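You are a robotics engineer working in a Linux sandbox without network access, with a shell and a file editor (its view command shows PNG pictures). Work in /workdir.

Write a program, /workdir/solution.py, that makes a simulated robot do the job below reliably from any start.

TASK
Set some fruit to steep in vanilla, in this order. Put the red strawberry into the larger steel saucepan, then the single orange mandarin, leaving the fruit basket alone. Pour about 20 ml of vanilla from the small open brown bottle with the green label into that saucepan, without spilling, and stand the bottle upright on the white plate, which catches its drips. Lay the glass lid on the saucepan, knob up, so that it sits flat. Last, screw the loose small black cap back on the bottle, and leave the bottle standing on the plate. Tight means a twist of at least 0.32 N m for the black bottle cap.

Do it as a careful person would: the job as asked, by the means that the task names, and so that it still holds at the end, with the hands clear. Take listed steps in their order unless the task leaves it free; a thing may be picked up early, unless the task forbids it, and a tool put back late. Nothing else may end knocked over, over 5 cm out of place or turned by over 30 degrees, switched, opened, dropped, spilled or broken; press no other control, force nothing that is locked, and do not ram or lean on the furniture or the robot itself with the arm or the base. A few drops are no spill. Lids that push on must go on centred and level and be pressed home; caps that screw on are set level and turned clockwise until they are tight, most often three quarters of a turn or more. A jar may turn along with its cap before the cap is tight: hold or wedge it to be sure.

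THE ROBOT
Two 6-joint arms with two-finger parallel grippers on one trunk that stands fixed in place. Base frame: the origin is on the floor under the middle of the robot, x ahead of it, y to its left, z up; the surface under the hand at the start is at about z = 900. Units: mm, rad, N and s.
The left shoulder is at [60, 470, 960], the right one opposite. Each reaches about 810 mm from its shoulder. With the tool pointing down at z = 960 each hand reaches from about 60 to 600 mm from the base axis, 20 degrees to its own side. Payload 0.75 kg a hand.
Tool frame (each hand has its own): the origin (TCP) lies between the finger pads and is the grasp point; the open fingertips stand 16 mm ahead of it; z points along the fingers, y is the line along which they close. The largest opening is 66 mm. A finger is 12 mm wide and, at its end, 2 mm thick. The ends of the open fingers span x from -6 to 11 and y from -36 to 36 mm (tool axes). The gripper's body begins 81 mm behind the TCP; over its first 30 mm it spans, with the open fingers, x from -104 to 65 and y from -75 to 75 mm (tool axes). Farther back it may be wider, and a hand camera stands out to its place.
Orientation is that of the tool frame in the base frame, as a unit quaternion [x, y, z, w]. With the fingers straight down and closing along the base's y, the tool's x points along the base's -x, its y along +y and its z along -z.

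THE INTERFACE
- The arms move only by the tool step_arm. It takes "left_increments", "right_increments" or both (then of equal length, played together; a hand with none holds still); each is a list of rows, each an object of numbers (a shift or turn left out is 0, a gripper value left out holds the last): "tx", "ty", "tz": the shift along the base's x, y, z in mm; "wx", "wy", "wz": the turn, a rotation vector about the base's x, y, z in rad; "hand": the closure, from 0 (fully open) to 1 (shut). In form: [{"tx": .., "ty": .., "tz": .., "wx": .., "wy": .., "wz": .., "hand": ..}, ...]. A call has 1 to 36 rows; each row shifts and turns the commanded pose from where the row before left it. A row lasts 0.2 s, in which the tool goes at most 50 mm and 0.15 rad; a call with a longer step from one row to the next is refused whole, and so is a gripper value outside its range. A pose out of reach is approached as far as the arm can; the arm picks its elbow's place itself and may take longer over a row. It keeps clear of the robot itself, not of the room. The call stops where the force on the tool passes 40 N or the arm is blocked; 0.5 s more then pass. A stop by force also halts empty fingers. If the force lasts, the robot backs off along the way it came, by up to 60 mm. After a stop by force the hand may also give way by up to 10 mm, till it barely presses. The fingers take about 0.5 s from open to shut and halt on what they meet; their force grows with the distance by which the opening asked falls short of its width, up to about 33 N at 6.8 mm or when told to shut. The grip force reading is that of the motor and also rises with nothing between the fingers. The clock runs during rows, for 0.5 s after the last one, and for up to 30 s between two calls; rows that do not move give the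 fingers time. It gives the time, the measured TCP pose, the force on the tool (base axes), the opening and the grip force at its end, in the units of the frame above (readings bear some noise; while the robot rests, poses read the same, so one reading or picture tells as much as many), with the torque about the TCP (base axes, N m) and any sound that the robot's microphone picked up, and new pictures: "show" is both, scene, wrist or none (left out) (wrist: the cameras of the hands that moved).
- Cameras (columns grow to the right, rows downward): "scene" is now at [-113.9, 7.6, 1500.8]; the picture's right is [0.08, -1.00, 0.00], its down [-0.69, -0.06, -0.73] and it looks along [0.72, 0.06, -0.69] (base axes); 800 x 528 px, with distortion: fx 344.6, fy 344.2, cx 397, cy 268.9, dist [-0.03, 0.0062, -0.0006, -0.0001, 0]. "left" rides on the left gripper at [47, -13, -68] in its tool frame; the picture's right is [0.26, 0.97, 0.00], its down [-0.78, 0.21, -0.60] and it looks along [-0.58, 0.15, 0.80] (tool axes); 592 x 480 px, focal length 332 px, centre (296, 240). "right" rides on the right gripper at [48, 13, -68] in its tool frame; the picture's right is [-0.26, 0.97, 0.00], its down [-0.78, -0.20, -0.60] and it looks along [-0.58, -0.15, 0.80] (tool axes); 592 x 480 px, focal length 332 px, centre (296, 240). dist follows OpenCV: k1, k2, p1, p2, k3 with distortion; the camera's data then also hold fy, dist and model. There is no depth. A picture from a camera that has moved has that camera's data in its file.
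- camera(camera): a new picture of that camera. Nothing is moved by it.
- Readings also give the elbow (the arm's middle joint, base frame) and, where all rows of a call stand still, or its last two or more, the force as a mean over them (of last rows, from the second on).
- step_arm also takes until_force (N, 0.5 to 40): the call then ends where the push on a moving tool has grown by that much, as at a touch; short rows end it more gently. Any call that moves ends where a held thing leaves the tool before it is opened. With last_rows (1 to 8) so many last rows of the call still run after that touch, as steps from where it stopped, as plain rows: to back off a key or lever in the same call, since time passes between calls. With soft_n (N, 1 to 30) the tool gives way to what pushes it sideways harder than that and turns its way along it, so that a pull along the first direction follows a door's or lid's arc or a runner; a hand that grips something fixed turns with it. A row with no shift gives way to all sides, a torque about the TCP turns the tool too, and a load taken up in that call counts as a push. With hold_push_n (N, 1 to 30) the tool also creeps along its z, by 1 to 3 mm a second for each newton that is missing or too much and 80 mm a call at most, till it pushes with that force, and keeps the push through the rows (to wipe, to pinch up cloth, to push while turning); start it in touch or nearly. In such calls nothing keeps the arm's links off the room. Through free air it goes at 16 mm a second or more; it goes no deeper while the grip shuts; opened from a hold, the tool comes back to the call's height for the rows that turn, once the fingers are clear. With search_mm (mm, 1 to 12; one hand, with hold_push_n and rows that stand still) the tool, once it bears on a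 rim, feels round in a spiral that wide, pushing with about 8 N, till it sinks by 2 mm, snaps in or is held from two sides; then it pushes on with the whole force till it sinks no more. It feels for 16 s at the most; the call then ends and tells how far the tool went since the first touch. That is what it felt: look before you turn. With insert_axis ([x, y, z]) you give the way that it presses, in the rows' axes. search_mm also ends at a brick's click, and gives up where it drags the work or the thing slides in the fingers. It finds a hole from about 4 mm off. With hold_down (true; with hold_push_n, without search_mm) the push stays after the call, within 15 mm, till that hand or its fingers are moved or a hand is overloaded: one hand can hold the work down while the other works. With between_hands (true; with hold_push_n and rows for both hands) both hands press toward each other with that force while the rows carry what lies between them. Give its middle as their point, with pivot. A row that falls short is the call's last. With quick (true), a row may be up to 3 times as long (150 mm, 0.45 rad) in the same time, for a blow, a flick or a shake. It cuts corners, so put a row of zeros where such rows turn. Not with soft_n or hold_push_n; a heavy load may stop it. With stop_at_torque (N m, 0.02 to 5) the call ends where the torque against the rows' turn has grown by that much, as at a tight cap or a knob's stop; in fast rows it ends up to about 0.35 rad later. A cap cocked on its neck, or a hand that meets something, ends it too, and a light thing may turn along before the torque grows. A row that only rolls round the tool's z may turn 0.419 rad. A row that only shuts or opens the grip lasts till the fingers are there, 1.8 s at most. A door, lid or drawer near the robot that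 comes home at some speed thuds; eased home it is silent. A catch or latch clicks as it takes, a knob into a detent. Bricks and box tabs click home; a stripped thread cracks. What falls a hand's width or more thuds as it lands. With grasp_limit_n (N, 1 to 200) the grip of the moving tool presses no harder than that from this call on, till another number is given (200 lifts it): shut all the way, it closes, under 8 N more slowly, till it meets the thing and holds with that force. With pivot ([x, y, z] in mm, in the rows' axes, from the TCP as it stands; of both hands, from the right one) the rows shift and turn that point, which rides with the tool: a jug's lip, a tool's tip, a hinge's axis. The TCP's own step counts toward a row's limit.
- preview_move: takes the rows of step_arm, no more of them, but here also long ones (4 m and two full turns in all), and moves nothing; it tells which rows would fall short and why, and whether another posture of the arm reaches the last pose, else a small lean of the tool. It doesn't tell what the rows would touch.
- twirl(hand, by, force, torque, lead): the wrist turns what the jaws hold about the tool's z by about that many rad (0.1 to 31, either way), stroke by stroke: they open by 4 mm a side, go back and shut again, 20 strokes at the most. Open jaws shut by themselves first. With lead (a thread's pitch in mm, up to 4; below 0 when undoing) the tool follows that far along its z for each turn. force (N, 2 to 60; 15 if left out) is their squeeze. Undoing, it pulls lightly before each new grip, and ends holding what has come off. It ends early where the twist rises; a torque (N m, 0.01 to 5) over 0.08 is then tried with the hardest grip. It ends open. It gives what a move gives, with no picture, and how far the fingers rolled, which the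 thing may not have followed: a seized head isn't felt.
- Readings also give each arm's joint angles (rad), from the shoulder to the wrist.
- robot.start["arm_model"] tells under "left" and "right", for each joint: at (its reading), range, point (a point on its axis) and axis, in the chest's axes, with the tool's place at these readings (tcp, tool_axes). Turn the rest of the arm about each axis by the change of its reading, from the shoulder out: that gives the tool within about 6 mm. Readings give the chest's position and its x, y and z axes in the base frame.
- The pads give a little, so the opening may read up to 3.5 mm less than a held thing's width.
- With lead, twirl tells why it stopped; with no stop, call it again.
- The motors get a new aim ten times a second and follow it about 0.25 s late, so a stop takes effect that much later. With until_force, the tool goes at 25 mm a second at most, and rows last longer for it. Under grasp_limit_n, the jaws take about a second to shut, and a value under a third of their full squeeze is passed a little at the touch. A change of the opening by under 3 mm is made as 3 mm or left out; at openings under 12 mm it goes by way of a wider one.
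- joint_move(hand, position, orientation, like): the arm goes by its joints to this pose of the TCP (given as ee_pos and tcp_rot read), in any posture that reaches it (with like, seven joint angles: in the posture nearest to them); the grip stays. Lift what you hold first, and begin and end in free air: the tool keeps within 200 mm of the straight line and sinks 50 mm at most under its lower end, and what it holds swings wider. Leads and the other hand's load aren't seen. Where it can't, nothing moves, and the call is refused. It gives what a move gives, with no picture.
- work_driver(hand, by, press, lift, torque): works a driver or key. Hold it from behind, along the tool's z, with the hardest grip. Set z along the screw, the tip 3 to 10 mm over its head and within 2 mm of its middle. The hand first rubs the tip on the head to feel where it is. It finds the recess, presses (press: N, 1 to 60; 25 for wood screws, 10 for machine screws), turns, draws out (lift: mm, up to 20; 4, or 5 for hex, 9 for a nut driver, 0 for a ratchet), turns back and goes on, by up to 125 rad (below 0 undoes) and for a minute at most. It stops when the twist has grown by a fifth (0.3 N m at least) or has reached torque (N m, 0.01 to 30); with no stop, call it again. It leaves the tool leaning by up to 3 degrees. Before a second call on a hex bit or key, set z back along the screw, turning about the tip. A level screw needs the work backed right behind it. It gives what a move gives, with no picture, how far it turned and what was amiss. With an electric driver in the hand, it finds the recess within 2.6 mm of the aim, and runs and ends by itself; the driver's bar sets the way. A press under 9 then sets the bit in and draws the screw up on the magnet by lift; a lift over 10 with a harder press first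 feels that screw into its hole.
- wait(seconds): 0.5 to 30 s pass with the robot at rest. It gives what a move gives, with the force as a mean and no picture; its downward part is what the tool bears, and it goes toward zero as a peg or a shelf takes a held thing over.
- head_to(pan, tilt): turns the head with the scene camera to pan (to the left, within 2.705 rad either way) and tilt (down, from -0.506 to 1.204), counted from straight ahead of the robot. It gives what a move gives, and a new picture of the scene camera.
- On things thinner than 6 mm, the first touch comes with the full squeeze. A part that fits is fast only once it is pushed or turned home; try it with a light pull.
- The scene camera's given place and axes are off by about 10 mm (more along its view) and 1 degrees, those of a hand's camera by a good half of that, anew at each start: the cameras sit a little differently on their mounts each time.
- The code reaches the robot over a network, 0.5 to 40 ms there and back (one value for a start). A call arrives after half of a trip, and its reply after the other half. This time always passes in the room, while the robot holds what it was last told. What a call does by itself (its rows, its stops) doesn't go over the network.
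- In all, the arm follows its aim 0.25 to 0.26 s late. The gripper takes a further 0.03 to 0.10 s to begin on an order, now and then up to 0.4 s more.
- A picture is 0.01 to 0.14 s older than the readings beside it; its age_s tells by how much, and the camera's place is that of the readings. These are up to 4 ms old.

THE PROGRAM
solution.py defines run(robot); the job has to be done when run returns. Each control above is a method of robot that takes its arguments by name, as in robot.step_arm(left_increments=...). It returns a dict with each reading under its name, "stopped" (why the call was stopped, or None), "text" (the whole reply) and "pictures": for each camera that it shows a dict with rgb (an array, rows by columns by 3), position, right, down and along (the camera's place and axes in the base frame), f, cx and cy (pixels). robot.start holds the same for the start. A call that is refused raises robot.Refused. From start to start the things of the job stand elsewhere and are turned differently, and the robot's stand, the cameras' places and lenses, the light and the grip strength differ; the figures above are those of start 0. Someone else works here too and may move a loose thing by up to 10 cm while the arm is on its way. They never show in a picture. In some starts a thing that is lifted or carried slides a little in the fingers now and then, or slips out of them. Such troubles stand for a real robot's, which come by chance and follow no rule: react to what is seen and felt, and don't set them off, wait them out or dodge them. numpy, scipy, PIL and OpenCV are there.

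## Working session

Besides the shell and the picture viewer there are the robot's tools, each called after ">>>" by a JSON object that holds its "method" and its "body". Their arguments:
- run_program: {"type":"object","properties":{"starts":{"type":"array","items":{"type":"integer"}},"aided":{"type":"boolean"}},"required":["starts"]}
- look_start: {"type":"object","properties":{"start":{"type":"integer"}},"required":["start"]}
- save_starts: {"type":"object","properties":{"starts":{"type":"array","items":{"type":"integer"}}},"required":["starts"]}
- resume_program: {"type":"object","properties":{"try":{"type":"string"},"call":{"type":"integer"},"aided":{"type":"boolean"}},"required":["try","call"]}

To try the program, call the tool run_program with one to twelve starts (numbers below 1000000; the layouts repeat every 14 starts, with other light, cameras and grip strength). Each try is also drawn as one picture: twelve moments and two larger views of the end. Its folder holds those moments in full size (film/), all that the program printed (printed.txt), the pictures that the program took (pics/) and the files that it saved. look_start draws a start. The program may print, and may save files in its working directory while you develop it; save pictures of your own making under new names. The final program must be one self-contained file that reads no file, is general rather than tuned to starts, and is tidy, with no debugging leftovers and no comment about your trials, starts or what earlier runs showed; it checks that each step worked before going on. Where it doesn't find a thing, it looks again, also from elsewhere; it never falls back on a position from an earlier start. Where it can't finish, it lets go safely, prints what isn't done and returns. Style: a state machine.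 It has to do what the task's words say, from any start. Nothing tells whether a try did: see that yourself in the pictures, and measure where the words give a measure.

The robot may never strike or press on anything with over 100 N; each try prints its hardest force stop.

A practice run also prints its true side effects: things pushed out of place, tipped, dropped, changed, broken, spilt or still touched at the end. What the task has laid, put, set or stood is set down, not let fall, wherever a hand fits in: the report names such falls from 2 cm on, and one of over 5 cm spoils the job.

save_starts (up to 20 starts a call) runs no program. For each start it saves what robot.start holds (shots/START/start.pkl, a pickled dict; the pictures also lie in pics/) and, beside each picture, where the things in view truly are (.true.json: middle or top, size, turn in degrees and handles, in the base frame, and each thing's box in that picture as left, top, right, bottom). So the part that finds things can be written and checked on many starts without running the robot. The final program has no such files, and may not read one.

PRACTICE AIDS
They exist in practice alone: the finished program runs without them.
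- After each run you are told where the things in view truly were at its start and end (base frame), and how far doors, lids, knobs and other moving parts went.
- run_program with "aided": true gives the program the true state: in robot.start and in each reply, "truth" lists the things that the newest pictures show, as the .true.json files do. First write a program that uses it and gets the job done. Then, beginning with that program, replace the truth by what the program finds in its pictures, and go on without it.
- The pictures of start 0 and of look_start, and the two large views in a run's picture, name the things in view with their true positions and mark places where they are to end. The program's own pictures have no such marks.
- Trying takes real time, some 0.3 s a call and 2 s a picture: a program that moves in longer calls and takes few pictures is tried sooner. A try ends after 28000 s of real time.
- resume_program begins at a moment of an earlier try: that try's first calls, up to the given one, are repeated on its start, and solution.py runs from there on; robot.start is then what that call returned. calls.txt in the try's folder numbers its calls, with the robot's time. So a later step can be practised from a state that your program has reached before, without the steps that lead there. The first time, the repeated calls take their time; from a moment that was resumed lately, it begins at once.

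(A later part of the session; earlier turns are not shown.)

```bash
cd /workdir; ls; ls dev dev/parts; wc -l dev/parts/*.py
```

```text
dev
pics
runs
shots
solution.py
start0
dev:
an1.py
an2.py
an3.py
devkit.py
e10.py
e2.py
e3.py
e4.py
e5.py
e6.py
e7.py
e8.py
e9.py
exp.sh
fing.pkl
fing.py
kin0.py
lib.py
mont.py
parts
sub.py
t1.py
t10.py
t11.py
t12.py
t13.py
t14.py
t2.py
t3.py
t4.py
t5.py
t6.py
t7.py
t8.py
t8b.py
t9.py
v.py

dev/parts:
10_geometry.py
20_pictures.py
30_map.py
40_things.py
45_room.py
50_arms.py
55_plans.py
57_gauge.py
60_job.py
65_states.py
  152 dev/parts/10_geometry.py
  145 dev/parts/20_pictures.py
  173 dev/parts/30_map.py
  328 dev/parts/40_things.py
  108 dev/parts/45_room.py
  225 dev/parts/50_arms.py
  274 dev/parts/55_plans.py
   34 dev/parts/57_gauge.py
  261 dev/parts/60_job.py
  265 dev/parts/65_states.py
 1965 total
```

```bash
cd /workdir/dev; cat parts/0*.py parts/10_geometry.py parts/20_pictures.py
```

```text
import copy

import cv2
import numpy as np
from scipy.ndimage import map_coordinates
from scipy.optimize import least_squares
from scipy.spatial import cKDTree
from scipy.spatial.transform import Rotation

# ----------------------------------------------------------------------------------------------
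# Geometry and kinematics (mm, rad)
# ----------------------------------------------------------------------------------------------

HANDS = ("right", "left")
INWARD = {"right": 1.0, "left": -1.0}
OTHER = {"right": "left", "left": "right"}
SHOULDER = {"right": np.array([60.0, -470.0, 960.0]), "left": np.array([60.0, 470.0, 960.0])}
UPPER_ARM, FOREARM, HAND_LENGTH, UPPER_BEND = 305.9, 300.0, 199.7, 0.1965
JOINT_LOW = np.array([-3.0, -1.75, 0.42, -3.0, -1.78, -3.02])
JOINT_HIGH = np.array([3.0, 1.17, 3.0, 3.0, 2.16, 3.02])
FULL_SPAN = UPPER_ARM + FOREARM - 7
MAX_OPENING = 66.0
COUNTER = 900.0
UP = np.array([0.0, 0.0, 1.0])


class Trouble(Exception):
    """A step did not work."""


def unit(v):
    return v / np.linalg.norm(v, axis=-1, keepdims=True)


def rot(vector):
    return Rotation.from_rotvec(vector).as_matrix()


def rotvec(matrix):
    return Rotation.from_matrix(matrix).as_rotvec()


def rot_y(a):
    return np.array([[np.cos(a), 0, np.sin(a)], [0, 1, 0], [-np.sin(a), 0, np.cos(a)]])


def rot_z(a):
    return np.array([[np.cos(a), -np.sin(a), 0], [np.sin(a), np.cos(a), 0], [0, 0, 1]])


def heading(a):
    return np.array([np.cos(a), np.sin(a), 0.0])


def at_height(point, z):
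    return np.array([point[0], point[1], z], float)


def flat_distance(a, b):
    return np.linalg.norm(np.asarray(a)[..., :2] - np.asarray(b)[..., :2], axis=-1)


def angle_between(a, b):
    return np.arccos(np.clip(unit(a) @ unit(b), -1, 1))


class Pose:
    """A rigid transform: position p and axes R."""

    def __init__(self, p=(0.0, 0.0, 0.0), R=np.eye(3)):
        self.p, self.R = np.array(p, float), np.array(R, float)

    def __matmul__(self, other):
        return Pose(self.p + self.R @ other.p, self.R @ other.R)

    def inverse(self):
        return Pose(-self.R.T @ self.p, self.R.T)

    def place(self, points):
        return np.asarray(points, float) @ self.R.T + self.p

    def local(self, points):
        return (np.asarray(points, float) - self.p) @ self.R

    def shifted(self, offset):
        return Pose(self.p + offset, self.R)

    def nudged(self, step):
        """Shifted by step[:3] and turned about its own origin by step[3:]."""
        return Pose(self.p + step[:3], rot(step[3:]) @ self.R)

    def turned(self, vector, pivot):
        return Pose(pivot + rot(vector) @ (self.p - pivot), rot(vector) @ self.R)

    def step_to(self, other):
        return np.r_[other.p - self.p, rotvec(other.R @ self.R.T)]


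def tool_axes(yaw, tilt, roll=0.0):
    """Fingers down, leaning forward by tilt toward the heading yaw, rolled about themselves."""
    return rot_z(yaw) @ rot_y(np.pi - tilt) @ rot_z(roll)


def bearing(hand, point):
    """The heading from a shoulder to a point."""
    return np.arctan2(point[1] - SHOULDER[hand][1], point[0] - SHOULDER[hand][0])


def polar_pose(hand, yaw, radius, z, tilt, roll=0.0):
    return Pose(at_height(SHOULDER[hand] + radius * heading(yaw), z), tool_axes(yaw, tilt, roll))


def arm_chain(hand, q):
    """Elbow, wrist and tool pose at the joint angles q."""
    elbow = SHOULDER[hand] + UPPER_ARM * (rot_z(q[0]) @ rot_y(q[1] + UPPER_BEND))[:, 2]
    forearm = rot_z(q[0]) @ rot_y(q[1] + q[2])
    wrist = elbow + FOREARM * forearm[:, 2]
    axes = forearm @ rot_z(q[3]) @ rot_y(q[4]) @ rot_z(q[5])
    return elbow, wrist, Pose(wrist + HAND_LENGTH * axes[:, 2], axes)


def forward(hand, q):
    return arm_chain(hand, q)[2]


def inverse(hand, pose, slack=0.0):
    """Joint angles (elbow up, wrist bent down) for a tool pose, or None beyond the limits."""
    wrist = pose.p - HAND_LENGTH * pose.R[:, 2] - SHOULDER[hand]
    length = np.linalg.norm(wrist)
    if not 100 < length < UPPER_ARM + FOREARM:
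        return None
    yaw = np.arctan2(wrist[1], wrist[0])
    lean = np.arctan2(np.hypot(wrist[0], wrist[1]), wrist[2])
    upper = lean - np.arccos((UPPER_ARM**2 + length**2 - FOREARM**2) / (2 * UPPER_ARM * length))
    fore = lean + np.arccos((FOREARM**2 + length**2 - UPPER_ARM**2) / (2 * FOREARM * length))
    W = (rot_z(yaw) @ rot_y(fore)).T @ pose.R
    q = np.array([yaw, upper - UPPER_BEND, fore - upper + UPPER_BEND, np.arctan2(W[1, 2], W[0, 2]),
                  np.arccos(np.clip(W[2, 2], -1, 1)), np.arctan2(W[2, 1], -W[2, 0])])
    margin = slack * np.array([0.03, 0.03, 0.15, 0.03, 0.03, 0.03])
    return q if np.all((q > JOINT_LOW - margin) & (q < JOINT_HIGH + margin)) else None


def span(hand, pose):
    """The distance from shoulder to wrist."""
    return np.linalg.norm(pose.p - HAND_LENGTH * pose.R[:, 2] - SHOULDER[hand])


def read_joints(reply, hand):
    q = np.array(reply[hand + "_joint angles"], float)[[0, 1, 3, 4, 5, 6]]
    return q * np.where([1, 0, 0, 1, 0, 1], INWARD[hand], 1.0)


# ----------------------------------------------------------------------------------------------
# Pictures, and where the hand cameras sit on the hands
# ----------------------------------------------------------------------------------------------

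NOMINAL_MOUNT = {
    hand: Pose([47.7, 12.65 * s, -67.7], Rotation.from_matrix(np.transpose(
        [[-0.2557 * s, 0.9668, 0.0], [-0.7755, -0.2052 * s, -0.5971], [-0.5772, -0.1526 * s, 0.8022]]
    )).as_matrix()) for hand, s in INWARD.items()}

# The three outline edges of a finger that its camera sees: back, inner side and tip (tool frame,
# y counted from the half opening), with the number of points probed on each.
FINGER_EDGES = ((np.array([[9.32, 4.09, 10.5], [14.36, 14.95, -14.5]]), 16),
                (np.array([[-3.17, 0.43, 10.5], [-15.85, 3.95, -24.5]]), 22),
                (np.array([[4.1, -0.03, 15.42], [-1.9, -0.03, 15.08]]), 6))
FINGER_CORNERS = np.array([[8.4, 0, 15.6], [8.4, 2.5, 15.6], [-1.6, 0, 15.1], [-1.6, 2.5, 15.1],
                           [19, 6, -38], [19, 24, -38], [-22, 5, -42], [-22, 26, -42],
                           [28, 6, -50], [28, 27, -50], [-30, 8, -62], [-30, 28, -62]])


def sample(image, uv):
    return map_coordinates(image, [uv[..., 1], uv[..., 0]], order=1, mode="nearest")


class Picture:
    """An undistorted picture with the pose of its camera."""

    def __init__(self, data, hand=None, opening=MAX_OPENING):
        self.hand, self.opening = hand, opening
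        self.f, self.centre = float(data["f"]), np.array([data["cx"], data["cy"]], float)
        self.K = np.array([[self.f, 0, data["cx"]], [0, self.f, data["cy"]], [0, 0, 1.0]])
        self.rgb = np.ascontiguousarray(data["rgb"], np.uint8)
        if "dist" in data:
            lens = self.K.copy()
            lens[1, 1] = data.get("fy", self.f)
            self.rgb = cv2.undistort(self.rgb, lens, np.array(data["dist"], float), None, self.K)
        self.grey = cv2.cvtColor(self.rgb, cv2.COLOR_RGB2GRAY).astype(np.float32)
        axes = np.stack([data["right"], data["down"], data["along"]], 1)
        self.pose = Pose(data["position"], Rotation.from_matrix(axes).as_matrix())
        self.clear = np.ones(self.grey.shape, bool)
        self.located, self.tones = False, {}

    def project(self, points, pose=None):
        seen = (pose or self.pose).local(points)
        return seen[..., :2] / np.maximum(seen[..., 2:], 1e-3) * self.f + self.centre

    def rays(self, uv):
        flat = (np.asarray(uv, float) - self.centre) / self.f
        return np.concatenate([flat, np.ones_like(flat[..., :1])], -1) @ self.pose.R.T

    def on_level(self, uv, z=COUNTER):
        rays = self.rays(uv)
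        return self.pose.p + rays * (z - self.pose.p[2]) / np.minimum(rays[..., 2:], -1e-3)

    def shows(self, uv, border=2):
        """Which pixel positions lie in the picture and are not behind a finger."""
        height, width = self.grey.shape
        inside = np.all((uv >= border) & (uv <= np.array([width, height]) - 1 - border), -1)
        at = np.where(inside[..., None], np.round(uv), 0).astype(int)
        return inside & self.clear[at[..., 1], at[..., 0]]

    def mask_fingers(self, mount):
        mask = np.zeros(self.grey.shape, np.uint8)
        for side in (-1, 1):
            corners = (FINGER_CORNERS + [0, self.opening / 2, 0]) * [1, side, 1]
            uv = np.clip(self.project(corners, mount), -4000, 4000).astype(np.int32)
            for part in (uv[:8], uv[4:]):
                cv2.fillConvexPoly(mask, cv2.convexHull(part), 1)
        self.clear = cv2.dilate(mask, np.ones((7, 7), np.uint8)) == 0

    def hiding(self, *clouds):
        """A copy of the picture in which what lies behind these clouds of points counts as not shown."""
        mask = np.zeros(self.grey.shape, np.uint8)
        for points in clouds:
            uv = self.project(points[self.pose.local(points)[:, 2] > 10])
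            if len(uv):
                cv2.fillConvexPoly(mask, cv2.convexHull(np.clip(uv, -4000, 4000).astype(np.int32)), 1)
        hidden = copy.copy(self)
        hidden.clear = self.clear & (mask == 0)
        return hidden

    def from_above(self, image, z, low, size, pitch):
        """The image as seen on the level z: columns along x, rows along y, from the corner low."""
        level = np.array([[pitch, 0, low[0]], [0, pitch, low[1]], [0, 0, z]], float)
        level[:, 2] -= self.pose.p
        return cv2.warpPerspective(image, self.K @ self.pose.R.T @ level, tuple(int(n) for n in size),
                                   flags=cv2.INTER_LINEAR | cv2.WARP_INVERSE_MAP)


def slopes_across(channels, uv, normals, steps):
    """How steeply the image rises along each normal; of several channels, how steeply it changes."""
    along = normals[:, None, None, ::-1] * [1, -1] * np.array([-1.5, 0, 1.5])[:, None]
    probes = (uv[:, None] + steps[:, None] * normals[:, None])[:, :, None] + along
    slopes = np.array([np.gradient(sample(image, probes).mean(2), steps, axis=1) for image in channels])
    return slopes[0] if len(channels) == 1 else np.sqrt((slopes**2).mean(0))


def strongest_edges(channels, uv, normals, reach):
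    """Along each normal: the offset of the steepest slope, and that slope."""
    steps = np.arange(-reach, reach + 0.01, 0.25)
    slope = slopes_across(channels, uv, normals, steps)
    peak = slope.max(1)
    near = np.abs(steps - steps[slope.argmax(1)][:, None]) < 2
    weight = np.clip(slope - 0.5 * peak[:, None], 0, None) * near
    return (weight * steps).sum(1) / (weight.sum(1) + 1e-9), peak


def calibrate_mount(hand, pictures):
    """The camera's pose in the tool frame, from the outlines of the fingers against the wall."""
    nominal = NOMINAL_MOUNT[hand]
    edges = []
    for picture in pictures:
        smooth = cv2.GaussianBlur(picture.grey, (0, 0), 0.7)
        slopes = np.gradient(cv2.GaussianBlur(np.log(smooth + 25), (0, 0), 3))
        for side in (-1, 1):
            for index, (ends, count) in enumerate(FINGER_EDGES):
                points = np.linspace(*(ends + [0, picture.opening / 2, 0]) * [1, side, 1], count)
                along = unit(np.diff(picture.project(points[[0, -1]], nominal), axis=0)[0])
                normal = np.array([-along[1], along[0]]) * side * (1 if index else -1)
                rise = np.clip(slopes[1] * normal[0] + slopes[0] * normal[1], -0.05, 0.08)
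                edges.append((picture, smooth, rise, points, normal))
    grid = np.mgrid[-16:16.1:1, -16:16.1:1, -16:16.1:2].reshape(3, -1).T
    score = sum(sample(rise, picture.project(points - grid[:, None], nominal)).mean(1)
                for picture, _, rise, points, _ in edges)
    step = np.r_[grid[np.argmax(score)], 0, 0, 0]

    def misfit(x):
        gaps = []
        for picture, ends, found in seen:
            a, b = picture.project(ends, nominal.nudged(x))
            gaps.append((found - a) @ (unit(b - a)[::-1] * [1, -1]))
        return np.r_[np.concatenate(gaps), x[:3] / 25, x[3:] / 0.035]

    for reach in (10, 5, 3):
        seen = []
        for picture, smooth, _, points, normal in edges:
            uv = picture.project(points, nominal.nudged(step))
            offset, slope = strongest_edges([smooth], uv, np.tile(normal, (len(uv), 1)), reach)
            good = (slope > 3) & picture.shows(uv, 8)
            seen.append((picture, points[[0, -1]], (uv + offset[:, None] * normal)[good]))
        step = least_squares(misfit, step, loss="cauchy", f_scale=reach / 6, x_scale="jac").x
    if np.sum(np.abs(misfit(step)) < 0.7) < 0.7 * sum(len(edge[3]) for edge in edges):
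        raise Trouble(f"the {hand} camera does not see its fingers clearly")
    return nominal.nudged(step)

cat: 'parts/0*.py': No such file or directory
```

```bash
cd /workdir/dev; cat parts/30_map.py parts/40_things.py
```

```text
# ----------------------------------------------------------------------------------------------
# The speckles of the counter as a map, which tells where a hand camera truly is
# ----------------------------------------------------------------------------------------------

MAP_LOW, MAP_HIGH = np.array([200.0, -800.0]), np.array([950.0, 850.0])
POSE_SPREAD = np.array([5.0, 5.0, 5.0, 0.04, 0.04, 0.04])


class Speckles:
    """Features of the counter: places, directions, descriptors and how blurred each was seen."""

    def __init__(self, xy=np.zeros((0, 2)), angle=(), look=np.zeros((0, 128), np.float32), blur=()):
        self.xy, self.angle, self.look, self.blur = xy, np.array(angle), look, np.array(blur)

    def __getitem__(self, index):
        return Speckles(self.xy[index], self.angle[index], self.look[index], self.blur[index])

    def __add__(self, other):
        return Speckles(np.r_[self.xy, other.xy], np.r_[self.angle, other.angle],
                        np.r_[self.look, other.look], np.r_[self.blur, other.blur])

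    def points(self):
        return np.c_[self.xy, np.full(len(self.xy), COUNTER)]


def pixel_footprint(picture, points):
    """How many mm of the counter one pixel covers at these points, in the worse direction."""
    offset = points - picture.pose.p
    depth = offset @ picture.pose.R[:, 2]
    size = depth / picture.f * np.linalg.norm(offset, axis=-1) / max(picture.pose.p[2] - COUNTER, 1)
    return np.where(depth > 10, size, np.inf)


def find_speckles(picture):
    """SIFT features of the picture laid flat on the counter at 1 mm a pixel."""
    grid = np.mgrid[MAP_LOW[0]:MAP_HIGH[0]:10, MAP_LOW[1]:MAP_HIGH[1]:10, COUNTER:COUNTER + 1]
    grid = grid.reshape(3, -1).T
    grid = grid[(pixel_footprint(picture, grid) < 2.2) & picture.shows(picture.project(grid))]
    if len(grid) < 15:
        return Speckles()
    low = grid[:, :2].min(0) - 10
    size = (grid[:, :2].max(0) + 10 - low).astype(int)
    fine = picture.from_above(picture.grey, COUNTER, low - 1 / 3, 3 * size, 1 / 3)
    flat = np.log(cv2.resize(fine, tuple(size), interpolation=cv2.INTER_AREA) + 20)
    rows, columns = np.indices(flat.shape)
    points = np.stack([columns + low[0], rows + low[1], np.full(flat.shape, COUNTER)], -1)
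    valid = picture.from_above(picture.clear.astype(np.float32), COUNTER, low, size, 1.0) > 0.99
    valid = (valid & (pixel_footprint(picture, points) < 2.2)).astype(np.float32)
    mean = cv2.GaussianBlur(flat * valid, (0, 0), 6) / (cv2.GaussianBlur(valid, (0, 0), 6) + 1e-6)
    detail = cv2.GaussianBlur((flat - mean) * valid, (0, 0), 0.7)
    contrast = 30 / max(1.48 * np.median(np.abs(detail[valid > 0])), 0.02)
    image = np.clip(detail * contrast + 100, 0, 255).astype(np.uint8)
    sift = cv2.SIFT_create(3500, contrastThreshold=0.025, enable_precise_upscale=True)
    keys, looks = sift.detectAndCompute(image, cv2.erode(valid.astype(np.uint8), np.ones((9, 9))))
    if looks is None:
        return Speckles()
    found = Speckles(np.array([k.pt for k in keys]) + low, [k.angle for k in keys], looks)
    found.blur = pixel_footprint(picture, found.points())
    return found


def match_speckles(a, b, gate):
    """Index pairs of features that look alike and agree on one distortion of the counter."""
    first, second = [], []
    if len(a.xy) and len(b.xy):
        cells = np.floor(a.xy / 60).astype(int)
        for cell in np.unique(cells, axis=0):
            i = np.flatnonzero(np.all(cells == cell, 1))
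            j = np.flatnonzero(np.all(np.abs(b.xy - (cell + 0.5) * 60) < 30 + gate, 1))
            if len(j) < 2:
                continue
            unlike = 2 * 512.0**2 - 2 * a.look[i] @ b.look[j].T
            unlike[np.abs((a.angle[i, None] - b.angle[j] + 180) % 360 - 180) > 25] = 1e7
            best = j[unlike.argmin(1)]
            elsewhere = flat_distance(b.xy[best, None], b.xy[j]) > 2
            good = unlike.min(1) < np.minimum(0.62 * np.where(elsewhere, unlike, 1e7).min(1), 260**2)
            first.extend(i[good])
            second.extend(best[good])
    first, second = np.array(first, int), np.array(second, int)
    if len(first) >= 12:
        warp, agree = cv2.findHomography(a.xy[first], b.xy[second], cv2.USAC_MAGSAC, 1.0)
        if warp is not None and agree.sum() >= 12:
            return first[agree.ravel() > 0], second[agree.ravel() > 0]
    return first[:0], second[:0]


def counter_jacobian(picture, points):
    """How the counter points that pixels look at move when the camera's pose is nudged."""
    arm = points - picture.pose.p
    moves = np.zeros((len(points), 3, 6))
    moves[:, :, :3] = np.eye(3)
    moves[:, :, 3:] = np.cross(np.eye(3), arm[:, None]).transpose(0, 2, 1)
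    return moves[:, :2] - (arm[:, :2] / arm[:, 2:])[:, :, None] * moves[:, 2:]


class CounterMap:
    def __init__(self, pictures):
        """Adjusts the poses of overlapping pictures till they agree on the counter."""
        guesses = [picture.pose for picture in pictures]
        for gate in (70, 6):
            found = [find_speckles(picture) for picture in pictures]
            pixels = [picture.project(own.points()) for picture, own in zip(pictures, found)]
            links = []
            for a in range(len(pictures)):
                for b in range(a):
                    i, j = match_speckles(found[a], found[b], gate)
                    if len(i):
                        noise = 0.1 + 0.15 * np.hypot(found[a].blur[i], found[b].blur[j])
                        links.append((a, b, pixels[a][i], pixels[b][j], noise))
            self.adjust(pictures, guesses, links)
        self.speckles = Speckles()
        for index, (picture, own, uv) in enumerate(zip(pictures, found, pixels)):
            picture.located = sum(len(link[4]) for link in links if index in link[:2]) > 60
            if picture.located:
                own.xy = picture.on_level(uv)[:, :2]
                self.speckles += own

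    @staticmethod
    def adjust(pictures, guesses, links):
        for tolerance in (100, 100, 20, 8, 3, 2, 2, 2):
            weight = np.tile(POSE_SPREAD**-2, len(pictures))
            normal = np.diag(weight)
            pull = weight * np.concatenate([p.pose.step_to(g) for p, g in zip(pictures, guesses)])
            for a, b, uv_a, uv_b, noise in links:
                at_a, at_b = pictures[a].on_level(uv_a), pictures[b].on_level(uv_b)
                gap = (at_b - at_a)[:, :2] / noise[:, None]
                J = np.concatenate([counter_jacobian(pictures[a], at_a),
                                    -counter_jacobian(pictures[b], at_b)], 2) / noise[:, None, None]
                # Gaps count relative to the cameras' height, or the map would gain by shrinking.
                height = pictures[a].pose.p[2] + pictures[b].pose.p[2] - 2 * COUNTER
                J[:, :, [2, 8]] += gap[:, :, None] / height
                trust = 1 / (1 + (gap**2).sum(1) / tolerance**2)
                index = np.r_[6 * a:6 * a + 6, 6 * b:6 * b + 6]
                normal[np.ix_(index, index)] += np.einsum("n,nij,nik->jk", trust, J, J)
                pull[index] += np.einsum("n,nij,ni->j", trust, J, gap)
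            for picture, step in zip(pictures, np.linalg.solve(normal, pull).reshape(-1, 6)):
                picture.pose = picture.pose.nudged(step)

    def rescale(self, pictures, factor):
        """Grows the map, and the pictures' poses with it, about its middle."""
        middle = at_height(self.speckles.xy.mean(0), COUNTER)
        self.speckles.xy = middle[:2] + factor * (self.speckles.xy - middle[:2])
        for picture in pictures:
            picture.pose = Pose(middle + factor * (picture.pose.p - middle), picture.pose.R)

    def locate(self, picture):
        """Corrects the picture's guessed pose; what it shows for the first time joins the map."""
        guess = picture.pose
        own = find_speckles(picture)
        uv = picture.project(own.points())
        i, j = match_speckles(own, self.speckles, 40)
        if not len(i):
            return
        noise = 0.1 + 0.15 * np.hypot(own.blur[i], self.speckles.blur[j])
        for tolerance in (100, 100, 10, 3, 2, 2):
            points = picture.on_level(uv[i])
            gap = (self.speckles.xy[j] - points[:, :2]) / noise[:, None]
            J = counter_jacobian(picture, points) / noise[:, None, None]
            trust = 1 / (1 + (gap**2).sum(1) / tolerance**2)
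            normal = np.diag(POSE_SPREAD**-2) + np.einsum("n,nij,nik->jk", trust, J, J)
            pull = picture.pose.step_to(guess) / POSE_SPREAD**2 + np.einsum("n,nij,ni->j", trust, J, gap)
            picture.pose = picture.pose.nudged(np.linalg.solve(normal, pull))
        picture.spread = np.sqrt(np.diag(np.linalg.inv(normal)))
        picture.matches = len(i)
        picture.located = (np.sum(trust > 0.4) >= 12 and np.all(picture.spread < POSE_SPREAD / 5)
                           and np.all(np.abs(guess.step_to(picture.pose)) < 4 * POSE_SPREAD))
        if not picture.located:
            picture.pose = guess
        elif np.all(picture.spread < POSE_SPREAD / 40):
            own.xy = picture.on_level(uv)[:, :2]
            self.speckles += own[cKDTree(own.xy[i]).query(own.xy)[0] > 8]


# ----------------------------------------------------------------------------------------------
# The things of the job: their shapes, and how they are found in pictures
# ----------------------------------------------------------------------------------------------

# A thing's frame has its origin in the middle of its underside.
PAN_INSIDE, PAN_RIM, PAN_HEIGHT, PAN_FLOOR = 82.0, 89.2, 92.7, 4.0
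PLATE_WELL, PLATE_RIM, PLATE_HEIGHT, PLATE_FLOOR = 66.0, 100.0, 20.4, 6.0
LID_RIM, LID_RIM_HEIGHT, KNOB_RADIUS, KNOB_HEIGHT = 89.9, 10.7, 21.0, 52.0
LID_SEAT = PAN_HEIGHT - 5.5     # how high the lid's underside lies when it is on the pan
BOTTLE_RADIUS, BOTTLE_HEIGHT, LABEL = 24.7, 123.5, (10.0, 65.5)
CAP_RADIUS, CAP_HEIGHT = 13.5, 16.0
LID_GLASS, MOUTH_OUTSIDE, MOUTH_INSIDE = 78.8, 9.8, 8.5
KNOB_PROFILE = ((0, 31.2), (11.8, 31.2), (8.8, 41.4), (12, 44.5), (19.1, 47), (20.3, 49), (20.8, 53.6),
                (19.3, 56.7), (12.3, 58.6), (0, 58.6))
BOTTLE_PROFILE = ((0, 0), (22.5, 0), (24.7, 3), (24.7, 68), (23.5, 75), (21.5, 80.3), (16.5, 85.8),
                  (11.1, 90.7), (10.2, 95), (11.6, 107.2), (9.9, 111), (9.9, 123.5), (0, 123.5))
CAP_PROFILE = ((0, 0), (13.5, 0), (13.5, 14.8), (12.3, 16), (0, 16))
FRUIT = ("strawberry", "mandarin")
SMALL = FRUIT + ("bottle", "cap")
SEARCH_LOW, SEARCH_HIGH = np.array([220.0, -520.0]), np.array([780.0, 600.0])


def tone(picture, name):
    """Channels that are the higher, the more a pixel is bright, dark or warm; or all three colours."""
    if name not in picture.tones:
        r, g, b = cv2.split(cv2.GaussianBlur(picture.rgb.astype(np.float32), (0, 0), 0.6))
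        picture.tones[name] = {"bright": lambda: [np.sqrt(r + g + b) / 14],
                               "dark": lambda: [np.sqrt(r + g + b) / -14],
                               "warm": lambda: [4 * (r - b) / (r + b + 300)],
                               "any": lambda: [np.sqrt(channel) / 8 for channel in (r, g, b)]}[name]()
    return picture.tones[name]


def coloured(picture, name):
    r, g, b = cv2.split(cv2.GaussianBlur(picture.rgb.astype(np.float32), (0, 0), 1.5))
    if name == "red":
        return (r > 1.55 * g + 6) & (r > 1.55 * b + 6) & (g - b < 0.2 * (r - b))
    if name == "orange":
        return (r > 1.6 * b + 30) & (g - b > 0.2 * (r - b)) & (g - b < 0.75 * (r - b))
    return (g > 1.25 * r + 5) & (b > 1.1 * r + 2) & (b < 1.15 * g)


# An outline is a list of edges: the tone that is high inside, and points with their tangents and
# outward directions.

def radials(angles):
    return np.c_[np.cos(angles), np.sin(angles), 0 * angles]


def arc(name, radius, z, angles, outward=None):
    radial = radials(angles)
    outward = radial if outward is None else np.tile(outward, (len(angles), 1))
    return name, radius * radial + z * UP, np.cross(UP, radial), outward


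def silhouette(name, profile, eye, spacing):
    """The edge, as seen from the eye, of a turned body with these corners (radius, z) from below up."""
    radius, z = np.transpose(profile)
    dr, dz = np.diff(radius), np.diff(z)
    facing, distance = np.arctan2(eye[1], eye[0]), np.hypot(eye[0], eye[1])
    halves = np.arccos(np.clip((dz * radius[:-1] + dr * (eye[2] - z[:-1])) / (dz * distance + 1e-9), -1, 1))
    normals = unit(np.c_[dz, -dr])
    rows = []    # angle, radius, z, the tangent's radial, round and upward parts, the normal's two

    def shares(length):
        count = int(length / spacing + 0.5)
        return (np.arange(count) + 0.5) / max(count, 1)
    for k, half in enumerate(halves):
        if 0 < half < np.pi:
            rows += [(half, radius[k] + s * dr[k], z[k] + s * dz[k], dr[k], 0, dz[k], *normals[k])
                     for s in shares(np.hypot(dr[k], dz[k]))]
        if k:
            turn = halves[k - 1] - half
            rows += [(half + s * turn, radius[k], z[k], 0, 1, 0, *(normals[k] + normals[k - 1]))
                     for s in shares(abs(turn) * radius[k])]
    rows = np.tile(np.reshape(rows, (-1, 8)), (2, 1))
    radial = radials(facing + rows[:, 0] * np.repeat([1, -1], len(rows) // 2))
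    points = rows[:, 1:2] * radial + rows[:, 2:3] * UP
    tangents = unit(rows[:, 3:4] * radial + rows[:, 4:5] * np.cross(UP, radial) + rows[:, 5:6] * UP)
    levels = np.arange(z[0] + 0.5, z[-1], 2)
    share = (levels - points[:, 2:]) / (eye[2] - points[:, 2:] + 1e-6)
    passing = np.linalg.norm(points[:, None, :2] + share[..., None] * (eye - points)[:, None, :2], axis=2)
    free = np.all(passing > np.interp(levels, z, radius) - 0.4, 1)
    return name, points[free], tangents[free], (rows[:, 6:7] * radial + rows[:, 7:8] * UP)[free]


FULL_CIRCLE = np.linspace(0, 2 * np.pi, 120, endpoint=False)


def ring_outline(radius, z):
    return lambda eye: [arc("bright", radius, z, FULL_CIRCLE)]


def lid_outline(eye):
    """From above its steel ring, from close by its knob."""
    edges = []
    if eye[2] > 110:
        edges += [arc("bright", LID_RIM, LID_RIM_HEIGHT, FULL_CIRCLE), 
                  arc("any", LID_GLASS, LID_RIM_HEIGHT, FULL_CIRCLE[::2])]
    if np.linalg.norm(eye) < 330 or not edges:
        edges.append(silhouette("any", KNOB_PROFILE, eye, 3))
    return edges


def ball_outline(radius, half_height, middle):
    axes = np.array([radius, radius, half_height])

    def outline(eye):
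        toward = (eye - middle * UP) / axes
        u = unit(np.cross(toward, [1.0, 0.1, 0.0]))
        angles = np.linspace(0, 2 * np.pi, 48, endpoint=False)[:, None]
        radial = np.cos(angles) * u + np.sin(angles) * np.cross(unit(toward), u)
        share = 1 / max(toward @ toward, 1.1)
        rim = share * toward + np.sqrt(1 - share) * radial
        return [("warm", rim * axes + middle * UP, unit(np.cross(toward, radial) * axes), radial)]
    return outline


def bottle_outline(eye):
    half = np.arccos(min(BOTTLE_RADIUS / (np.hypot(eye[0], eye[1]) + 1e-6), 1))
    front = np.arctan2(eye[1], eye[0]) + half * np.linspace(-0.85, 0.85, int(10 * half))
    return [silhouette("any", BOTTLE_PROFILE, eye, 4),
            arc("bright", BOTTLE_RADIUS, LABEL[1], front, UP), arc("bright", BOTTLE_RADIUS, LABEL[0], front, -UP)]


def mouth_outline(_):
    name, points, tangents, outwards = arc("dark", MOUTH_INSIDE, 0, FULL_CIRCLE[::3])
    return [arc("dark", MOUTH_OUTSIDE, 0, FULL_CIRCLE[::3]), (name, points, tangents, -outwards)]


def cap_outline(eye):
    return [silhouette("dark", CAP_PROFILE, eye, 2.5)]


def probes(pictures, outline, pose):
    """For each edge in view: picture, tone, points, pixels, normals and pixels per mm; and how many
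    whole outlines' worth that is."""
    found, visible = [], 0.0
    for picture in pictures:
        edges = outline(pose.local(picture.pose.p))
        for name, points, tangents, outwards in edges:
            uv, along, out = (picture.project(pose.place(points + 0.1 * d)) for d in (0, tangents, outwards))
            normals = (along - uv)[:, ::-1] * [1, -1]
            normals /= np.linalg.norm(normals, axis=1, keepdims=True) + 1e-9
            normals *= np.where(((out - uv) * normals).sum(1, keepdims=True) < 0, 1, -1)
            depth = picture.pose.local(pose.place(points))[:, 2]
            shown = picture.shows(uv, 4) & (depth > 25)
            if shown.any():
                visible += shown.sum() / sum(len(edge[1]) for edge in edges)
                found.append((picture, name, points[shown], uv[shown], normals[shown],
                              picture.f / np.median(depth[shown])))
    return found, visible


def best_match(edges, guess, basis):
    """The step, among the likely ones, that lays the edges on the most contrast."""
    tables, slopes, pitches = [], [], []
    for picture, name, points, uv, normals, scale in edges:
        slope = np.transpose([((picture.project(guess.nudged(0.01 * column).place(points)) - uv) * normals).sum(1)
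                              for column in basis.T]) * 100
        pitch = max(np.linalg.norm(slope, axis=1).max() / 20, 0.5)
        table = np.maximum(slopes_across(tone(picture, name), uv, normals, pitch * np.arange(-60, 61)), 0)
        table = (table / (table + 0.05)).astype(np.float32)
        tables.append(cv2.GaussianBlur(table, (13, 1), 1.6) - cv2.blur(table, (31, 1)))
        slopes.append(slope / pitch)
    table, slope = np.vstack(tables), np.vstack(slopes)
    _, strengths, directions = np.linalg.svd(slope, full_matrices=False)
    ranges = [np.linspace(-2.5, 2.5, 2 * int(1.2 * strength / np.sqrt(len(slope))) + 1) * (strength**2 > len(slope))
              for strength in strengths[:3]]
    steps = np.stack(np.meshgrid(*ranges), -1).reshape(-1, len(ranges)) @ directions[:3]
    steps = steps[(steps**2).sum(1) < 8]
    columns = np.clip(np.round(steps @ slope.T).astype(int) + 60, 0, 120)
    return steps[np.argmax(table[np.arange(len(table)), columns].mean(1) - 0.003 * (steps**2).sum(1))]


def fit_outline(pictures, outline, guess, basis, slack=0.5):
    """Moves an outline onto the pictures' edges. The basis' columns are its likely shifts and turns.

    Returns the pose, the share of the visible outline that lies on edges, and how many whole
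    outlines' worth was visible.
    """
    def misfit(x):
        pose = guess.nudged(basis @ x)
        return np.concatenate([((picture.project(pose.place(points)) - found) * normals).sum(1) / noise
                               for picture, points, found, normals, noise in seen] + [x])

    edges, visible = probes(pictures, outline, guess)
    if sum(len(edge[2]) for edge in edges) < 10:
        return guess, 0.0, visible
    step = best_match(edges, guess, basis)
    for reach in (2.5, 2.0):
        edges, visible = probes(pictures, outline, guess.nudged(basis @ step))
        seen = []
        for picture, name, points, uv, normals, scale in edges:
            offset, slope = strongest_edges(tone(picture, name), uv, normals, max(2 * reach * slack * scale, reach))
            good = slope > 0.035
            seen.append((picture, points[good], (uv + offset[:, None] * normals)[good], normals[good],
                         np.hypot(0.5, scale * slack)))
        if sum(len(edge[1]) for edge in seen) < 10:
            return guess, 0.0, visible
        step = least_squares(misfit, step, loss="cauchy", max_nfev=8).x
    fitting = np.sum(np.abs(misfit(step)[:-len(step)]) < 1.1)
    return guess.nudged(basis @ step), fitting / sum(len(edge[2]) for edge in edges), visible


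def sliding(spread):
    """The basis of a thing that may stand elsewhere on its floor."""
    return spread * np.eye(6)[:, :2]


def about(basis, pivot, origin):
    """A basis of shifts and turns of the pivot, as those of the origin."""
    return np.vstack([basis[:3] + np.cross(basis[3:].T, origin - pivot).T, basis[3:]])


def blob_guesses(colour, height, area):
    """Places under patches of a colour that have about the right size."""
    def guesses(pictures, floor):
        found = []
        for picture in pictures:
            mask = cv2.morphologyEx((coloured(picture, colour) & picture.clear).astype(np.uint8),
                                    cv2.MORPH_CLOSE, np.ones((7, 7), np.uint8))
            _, _, stats, middles = cv2.connectedComponentsWithStats(mask)
            for pixels, uv in zip(stats[1:, 4], middles[1:]):
                point = picture.on_level(uv, floor + height)
                share = pixels * (picture.pose.local(point)[2] / picture.f) ** 2 / area
                if pixels > 25 and 0.12 < share < 2.5:
                    if colour == "teal":
                        point = point + 18 * unit(at_height(point - picture.pose.p, 0))
                    found.append((abs(np.log(share)), at_height(point, floor)))
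        return [point for _, point in sorted(found, key=lambda entry: entry[0])]
    return guesses


def ring_guesses(name, radius, height):
    """Places where the pictures, laid flat at the ring's height, show a circle of its size."""
    pitch = min(2.5, radius / 9)
    size = ((SEARCH_HIGH - SEARCH_LOW) / pitch).astype(int)
    y, x = np.mgrid[-int(radius / pitch) - 3:int(radius / pitch) + 4,
                    -int(radius / pitch) - 3:int(radius / pitch) + 4].astype(np.float32) + 1e-3
    ring = np.exp(-0.5 * (np.hypot(x, y) - radius / pitch) ** 2)
    ring /= ring.sum()

    def guesses(pictures, floor):
        votes, voters = 0.0, 0.3
        for picture in pictures:
            view = floor + height, SEARCH_LOW, size, pitch
            flat = picture.from_above(tone(picture, name)[0], *view)
            valid = cv2.erode(picture.from_above(picture.clear.astype(np.float32), *view), np.ones((3, 3)))
            rows, columns = np.indices(flat.shape)
            points = np.stack([columns * pitch + SEARCH_LOW[0], rows * pitch + SEARCH_LOW[1],
                               np.full(flat.shape, floor + height)], -1)
            valid = ((valid > 0.99) & (picture.pose.local(points)[..., 2] > 10)).astype(np.float32)
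            gy, gx = np.gradient(cv2.GaussianBlur(flat, (0, 0), 0.7))
            weight = valid / (np.hypot(gx, gy) + 0.08)
            votes = votes - sum(cv2.filter2D(g * weight, -1, ring * d / np.hypot(x, y),
                                             borderType=cv2.BORDER_CONSTANT) for g, d in ((gx, x), (gy, y)))
            voters = voters + cv2.filter2D(valid, -1, ring, borderType=cv2.BORDER_CONSTANT)
        score = (votes / voters).astype(np.float32)
        peaks = np.argwhere((score == cv2.dilate(score, np.ones((15, 15)))) & (score > 0.08))
        peaks = peaks[np.argsort(-score[tuple(peaks.T)])]
        return [at_height(peak[::-1] * pitch + SEARCH_LOW, floor) for peak in peaks]
    return guesses


class Kind:
    """How a thing looks, and the columns (radius, height) that it fills."""

    def __init__(self, guesses, outline, slack, columns):
        self.guesses, self.outline, self.slack, self.columns = guesses, outline, slack, columns
        self.middle = np.vstack([edge[1] for edge in outline(np.array([500.0, 0, 500]))])[:, 2].mean()


KINDS = {
    "plate": Kind(ring_guesses("bright", PLATE_RIM, PLATE_HEIGHT), ring_outline(PLATE_RIM, PLATE_HEIGHT),
                  0.6, []),
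    "pan": Kind(ring_guesses("bright", PAN_RIM, PAN_HEIGHT), ring_outline(PAN_RIM, PAN_HEIGHT), 0.6,
                [(PAN_RIM, PAN_HEIGHT)]),
    "lid": Kind(ring_guesses("bright", LID_RIM, LID_RIM_HEIGHT), lid_outline, 0.5,
                [(LID_RIM, 16), (60, 30), (KNOB_RADIUS, 58)]),
    "strawberry": Kind(blob_guesses("red", 20, 1250), ball_outline(18.3, 22, 18.5), 1.8, [(22, 44)]),
    "mandarin": Kind(blob_guesses("orange", 23, 2800), ball_outline(32, 27.5, 22.5), 1.5, [(31, 46)]),
    "bottle": Kind(blob_guesses("teal", 34, 1100), bottle_outline, 0.5,
                   [(BOTTLE_RADIUS, 85), (13, BOTTLE_HEIGHT)]),
    "cap": Kind(ring_guesses("dark", CAP_RADIUS + 1, CAP_HEIGHT - 5), cap_outline, 0.4,
                [(CAP_RADIUS, CAP_HEIGHT)]),
}


def find(name, pictures, floor=COUNTER, near=None, within=140, least=0.45):
    """The place of a thing that stands on the floor, or None where the pictures do not show it."""
    kind = KINDS[name]
    tried, best = [], (max(least, 0.45), None)

    def guesses():
        if near is not None:
            yield at_height(near, floor)
        yield from kind.guesses(pictures, floor)
    for guess in guesses():
        if (np.any(guess[:2] < SEARCH_LOW) or np.any(guess[:2] > SEARCH_HIGH)
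                or near is not None and flat_distance(guess, near) > within
                or any(flat_distance(guess, other) < 10 for other in tried)):
            continue
        pose, support, visible = fit_outline(pictures, kind.outline, Pose(guess), sliding(6), kind.slack)
        note("fit", name, guess, pose, support, visible)
        if support > 0.75 and visible > 0.14 and near is not None and flat_distance(pose.p, near) < 5:
            return pose.p
        tried.append(pose.p if support > 0.6 else np.zeros(3))
        best = max(best, (support * min(visible / 0.6, 1), pose.p), key=lambda option: option[0])
        if len(tried) > 4:
            break
    return best[1]


def true_scale(pictures):
    """By how much the pictures' common frame must grow for the steel rings to have their known size."""
    ratios = []
    for name in ("pan", "lid"):
        place = find(name, pictures)
        for picture in pictures if place is not None else ():
            toward = np.r_[unit(picture.pose.p - place), 0, 0, 0]
            pose, support, visible = fit_outline([picture], KINDS[name].outline, Pose(place),
                                                 np.c_[sliding(1.5), 3 * toward])
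            if support > 0.6 and visible > 0.75:
                ratios.append((picture.pose.p[2] - pose.p[2]) / (picture.pose.p[2] - COUNTER))
    return np.clip(np.median(ratios), 0.985, 1.015) if ratios else 1.0
```

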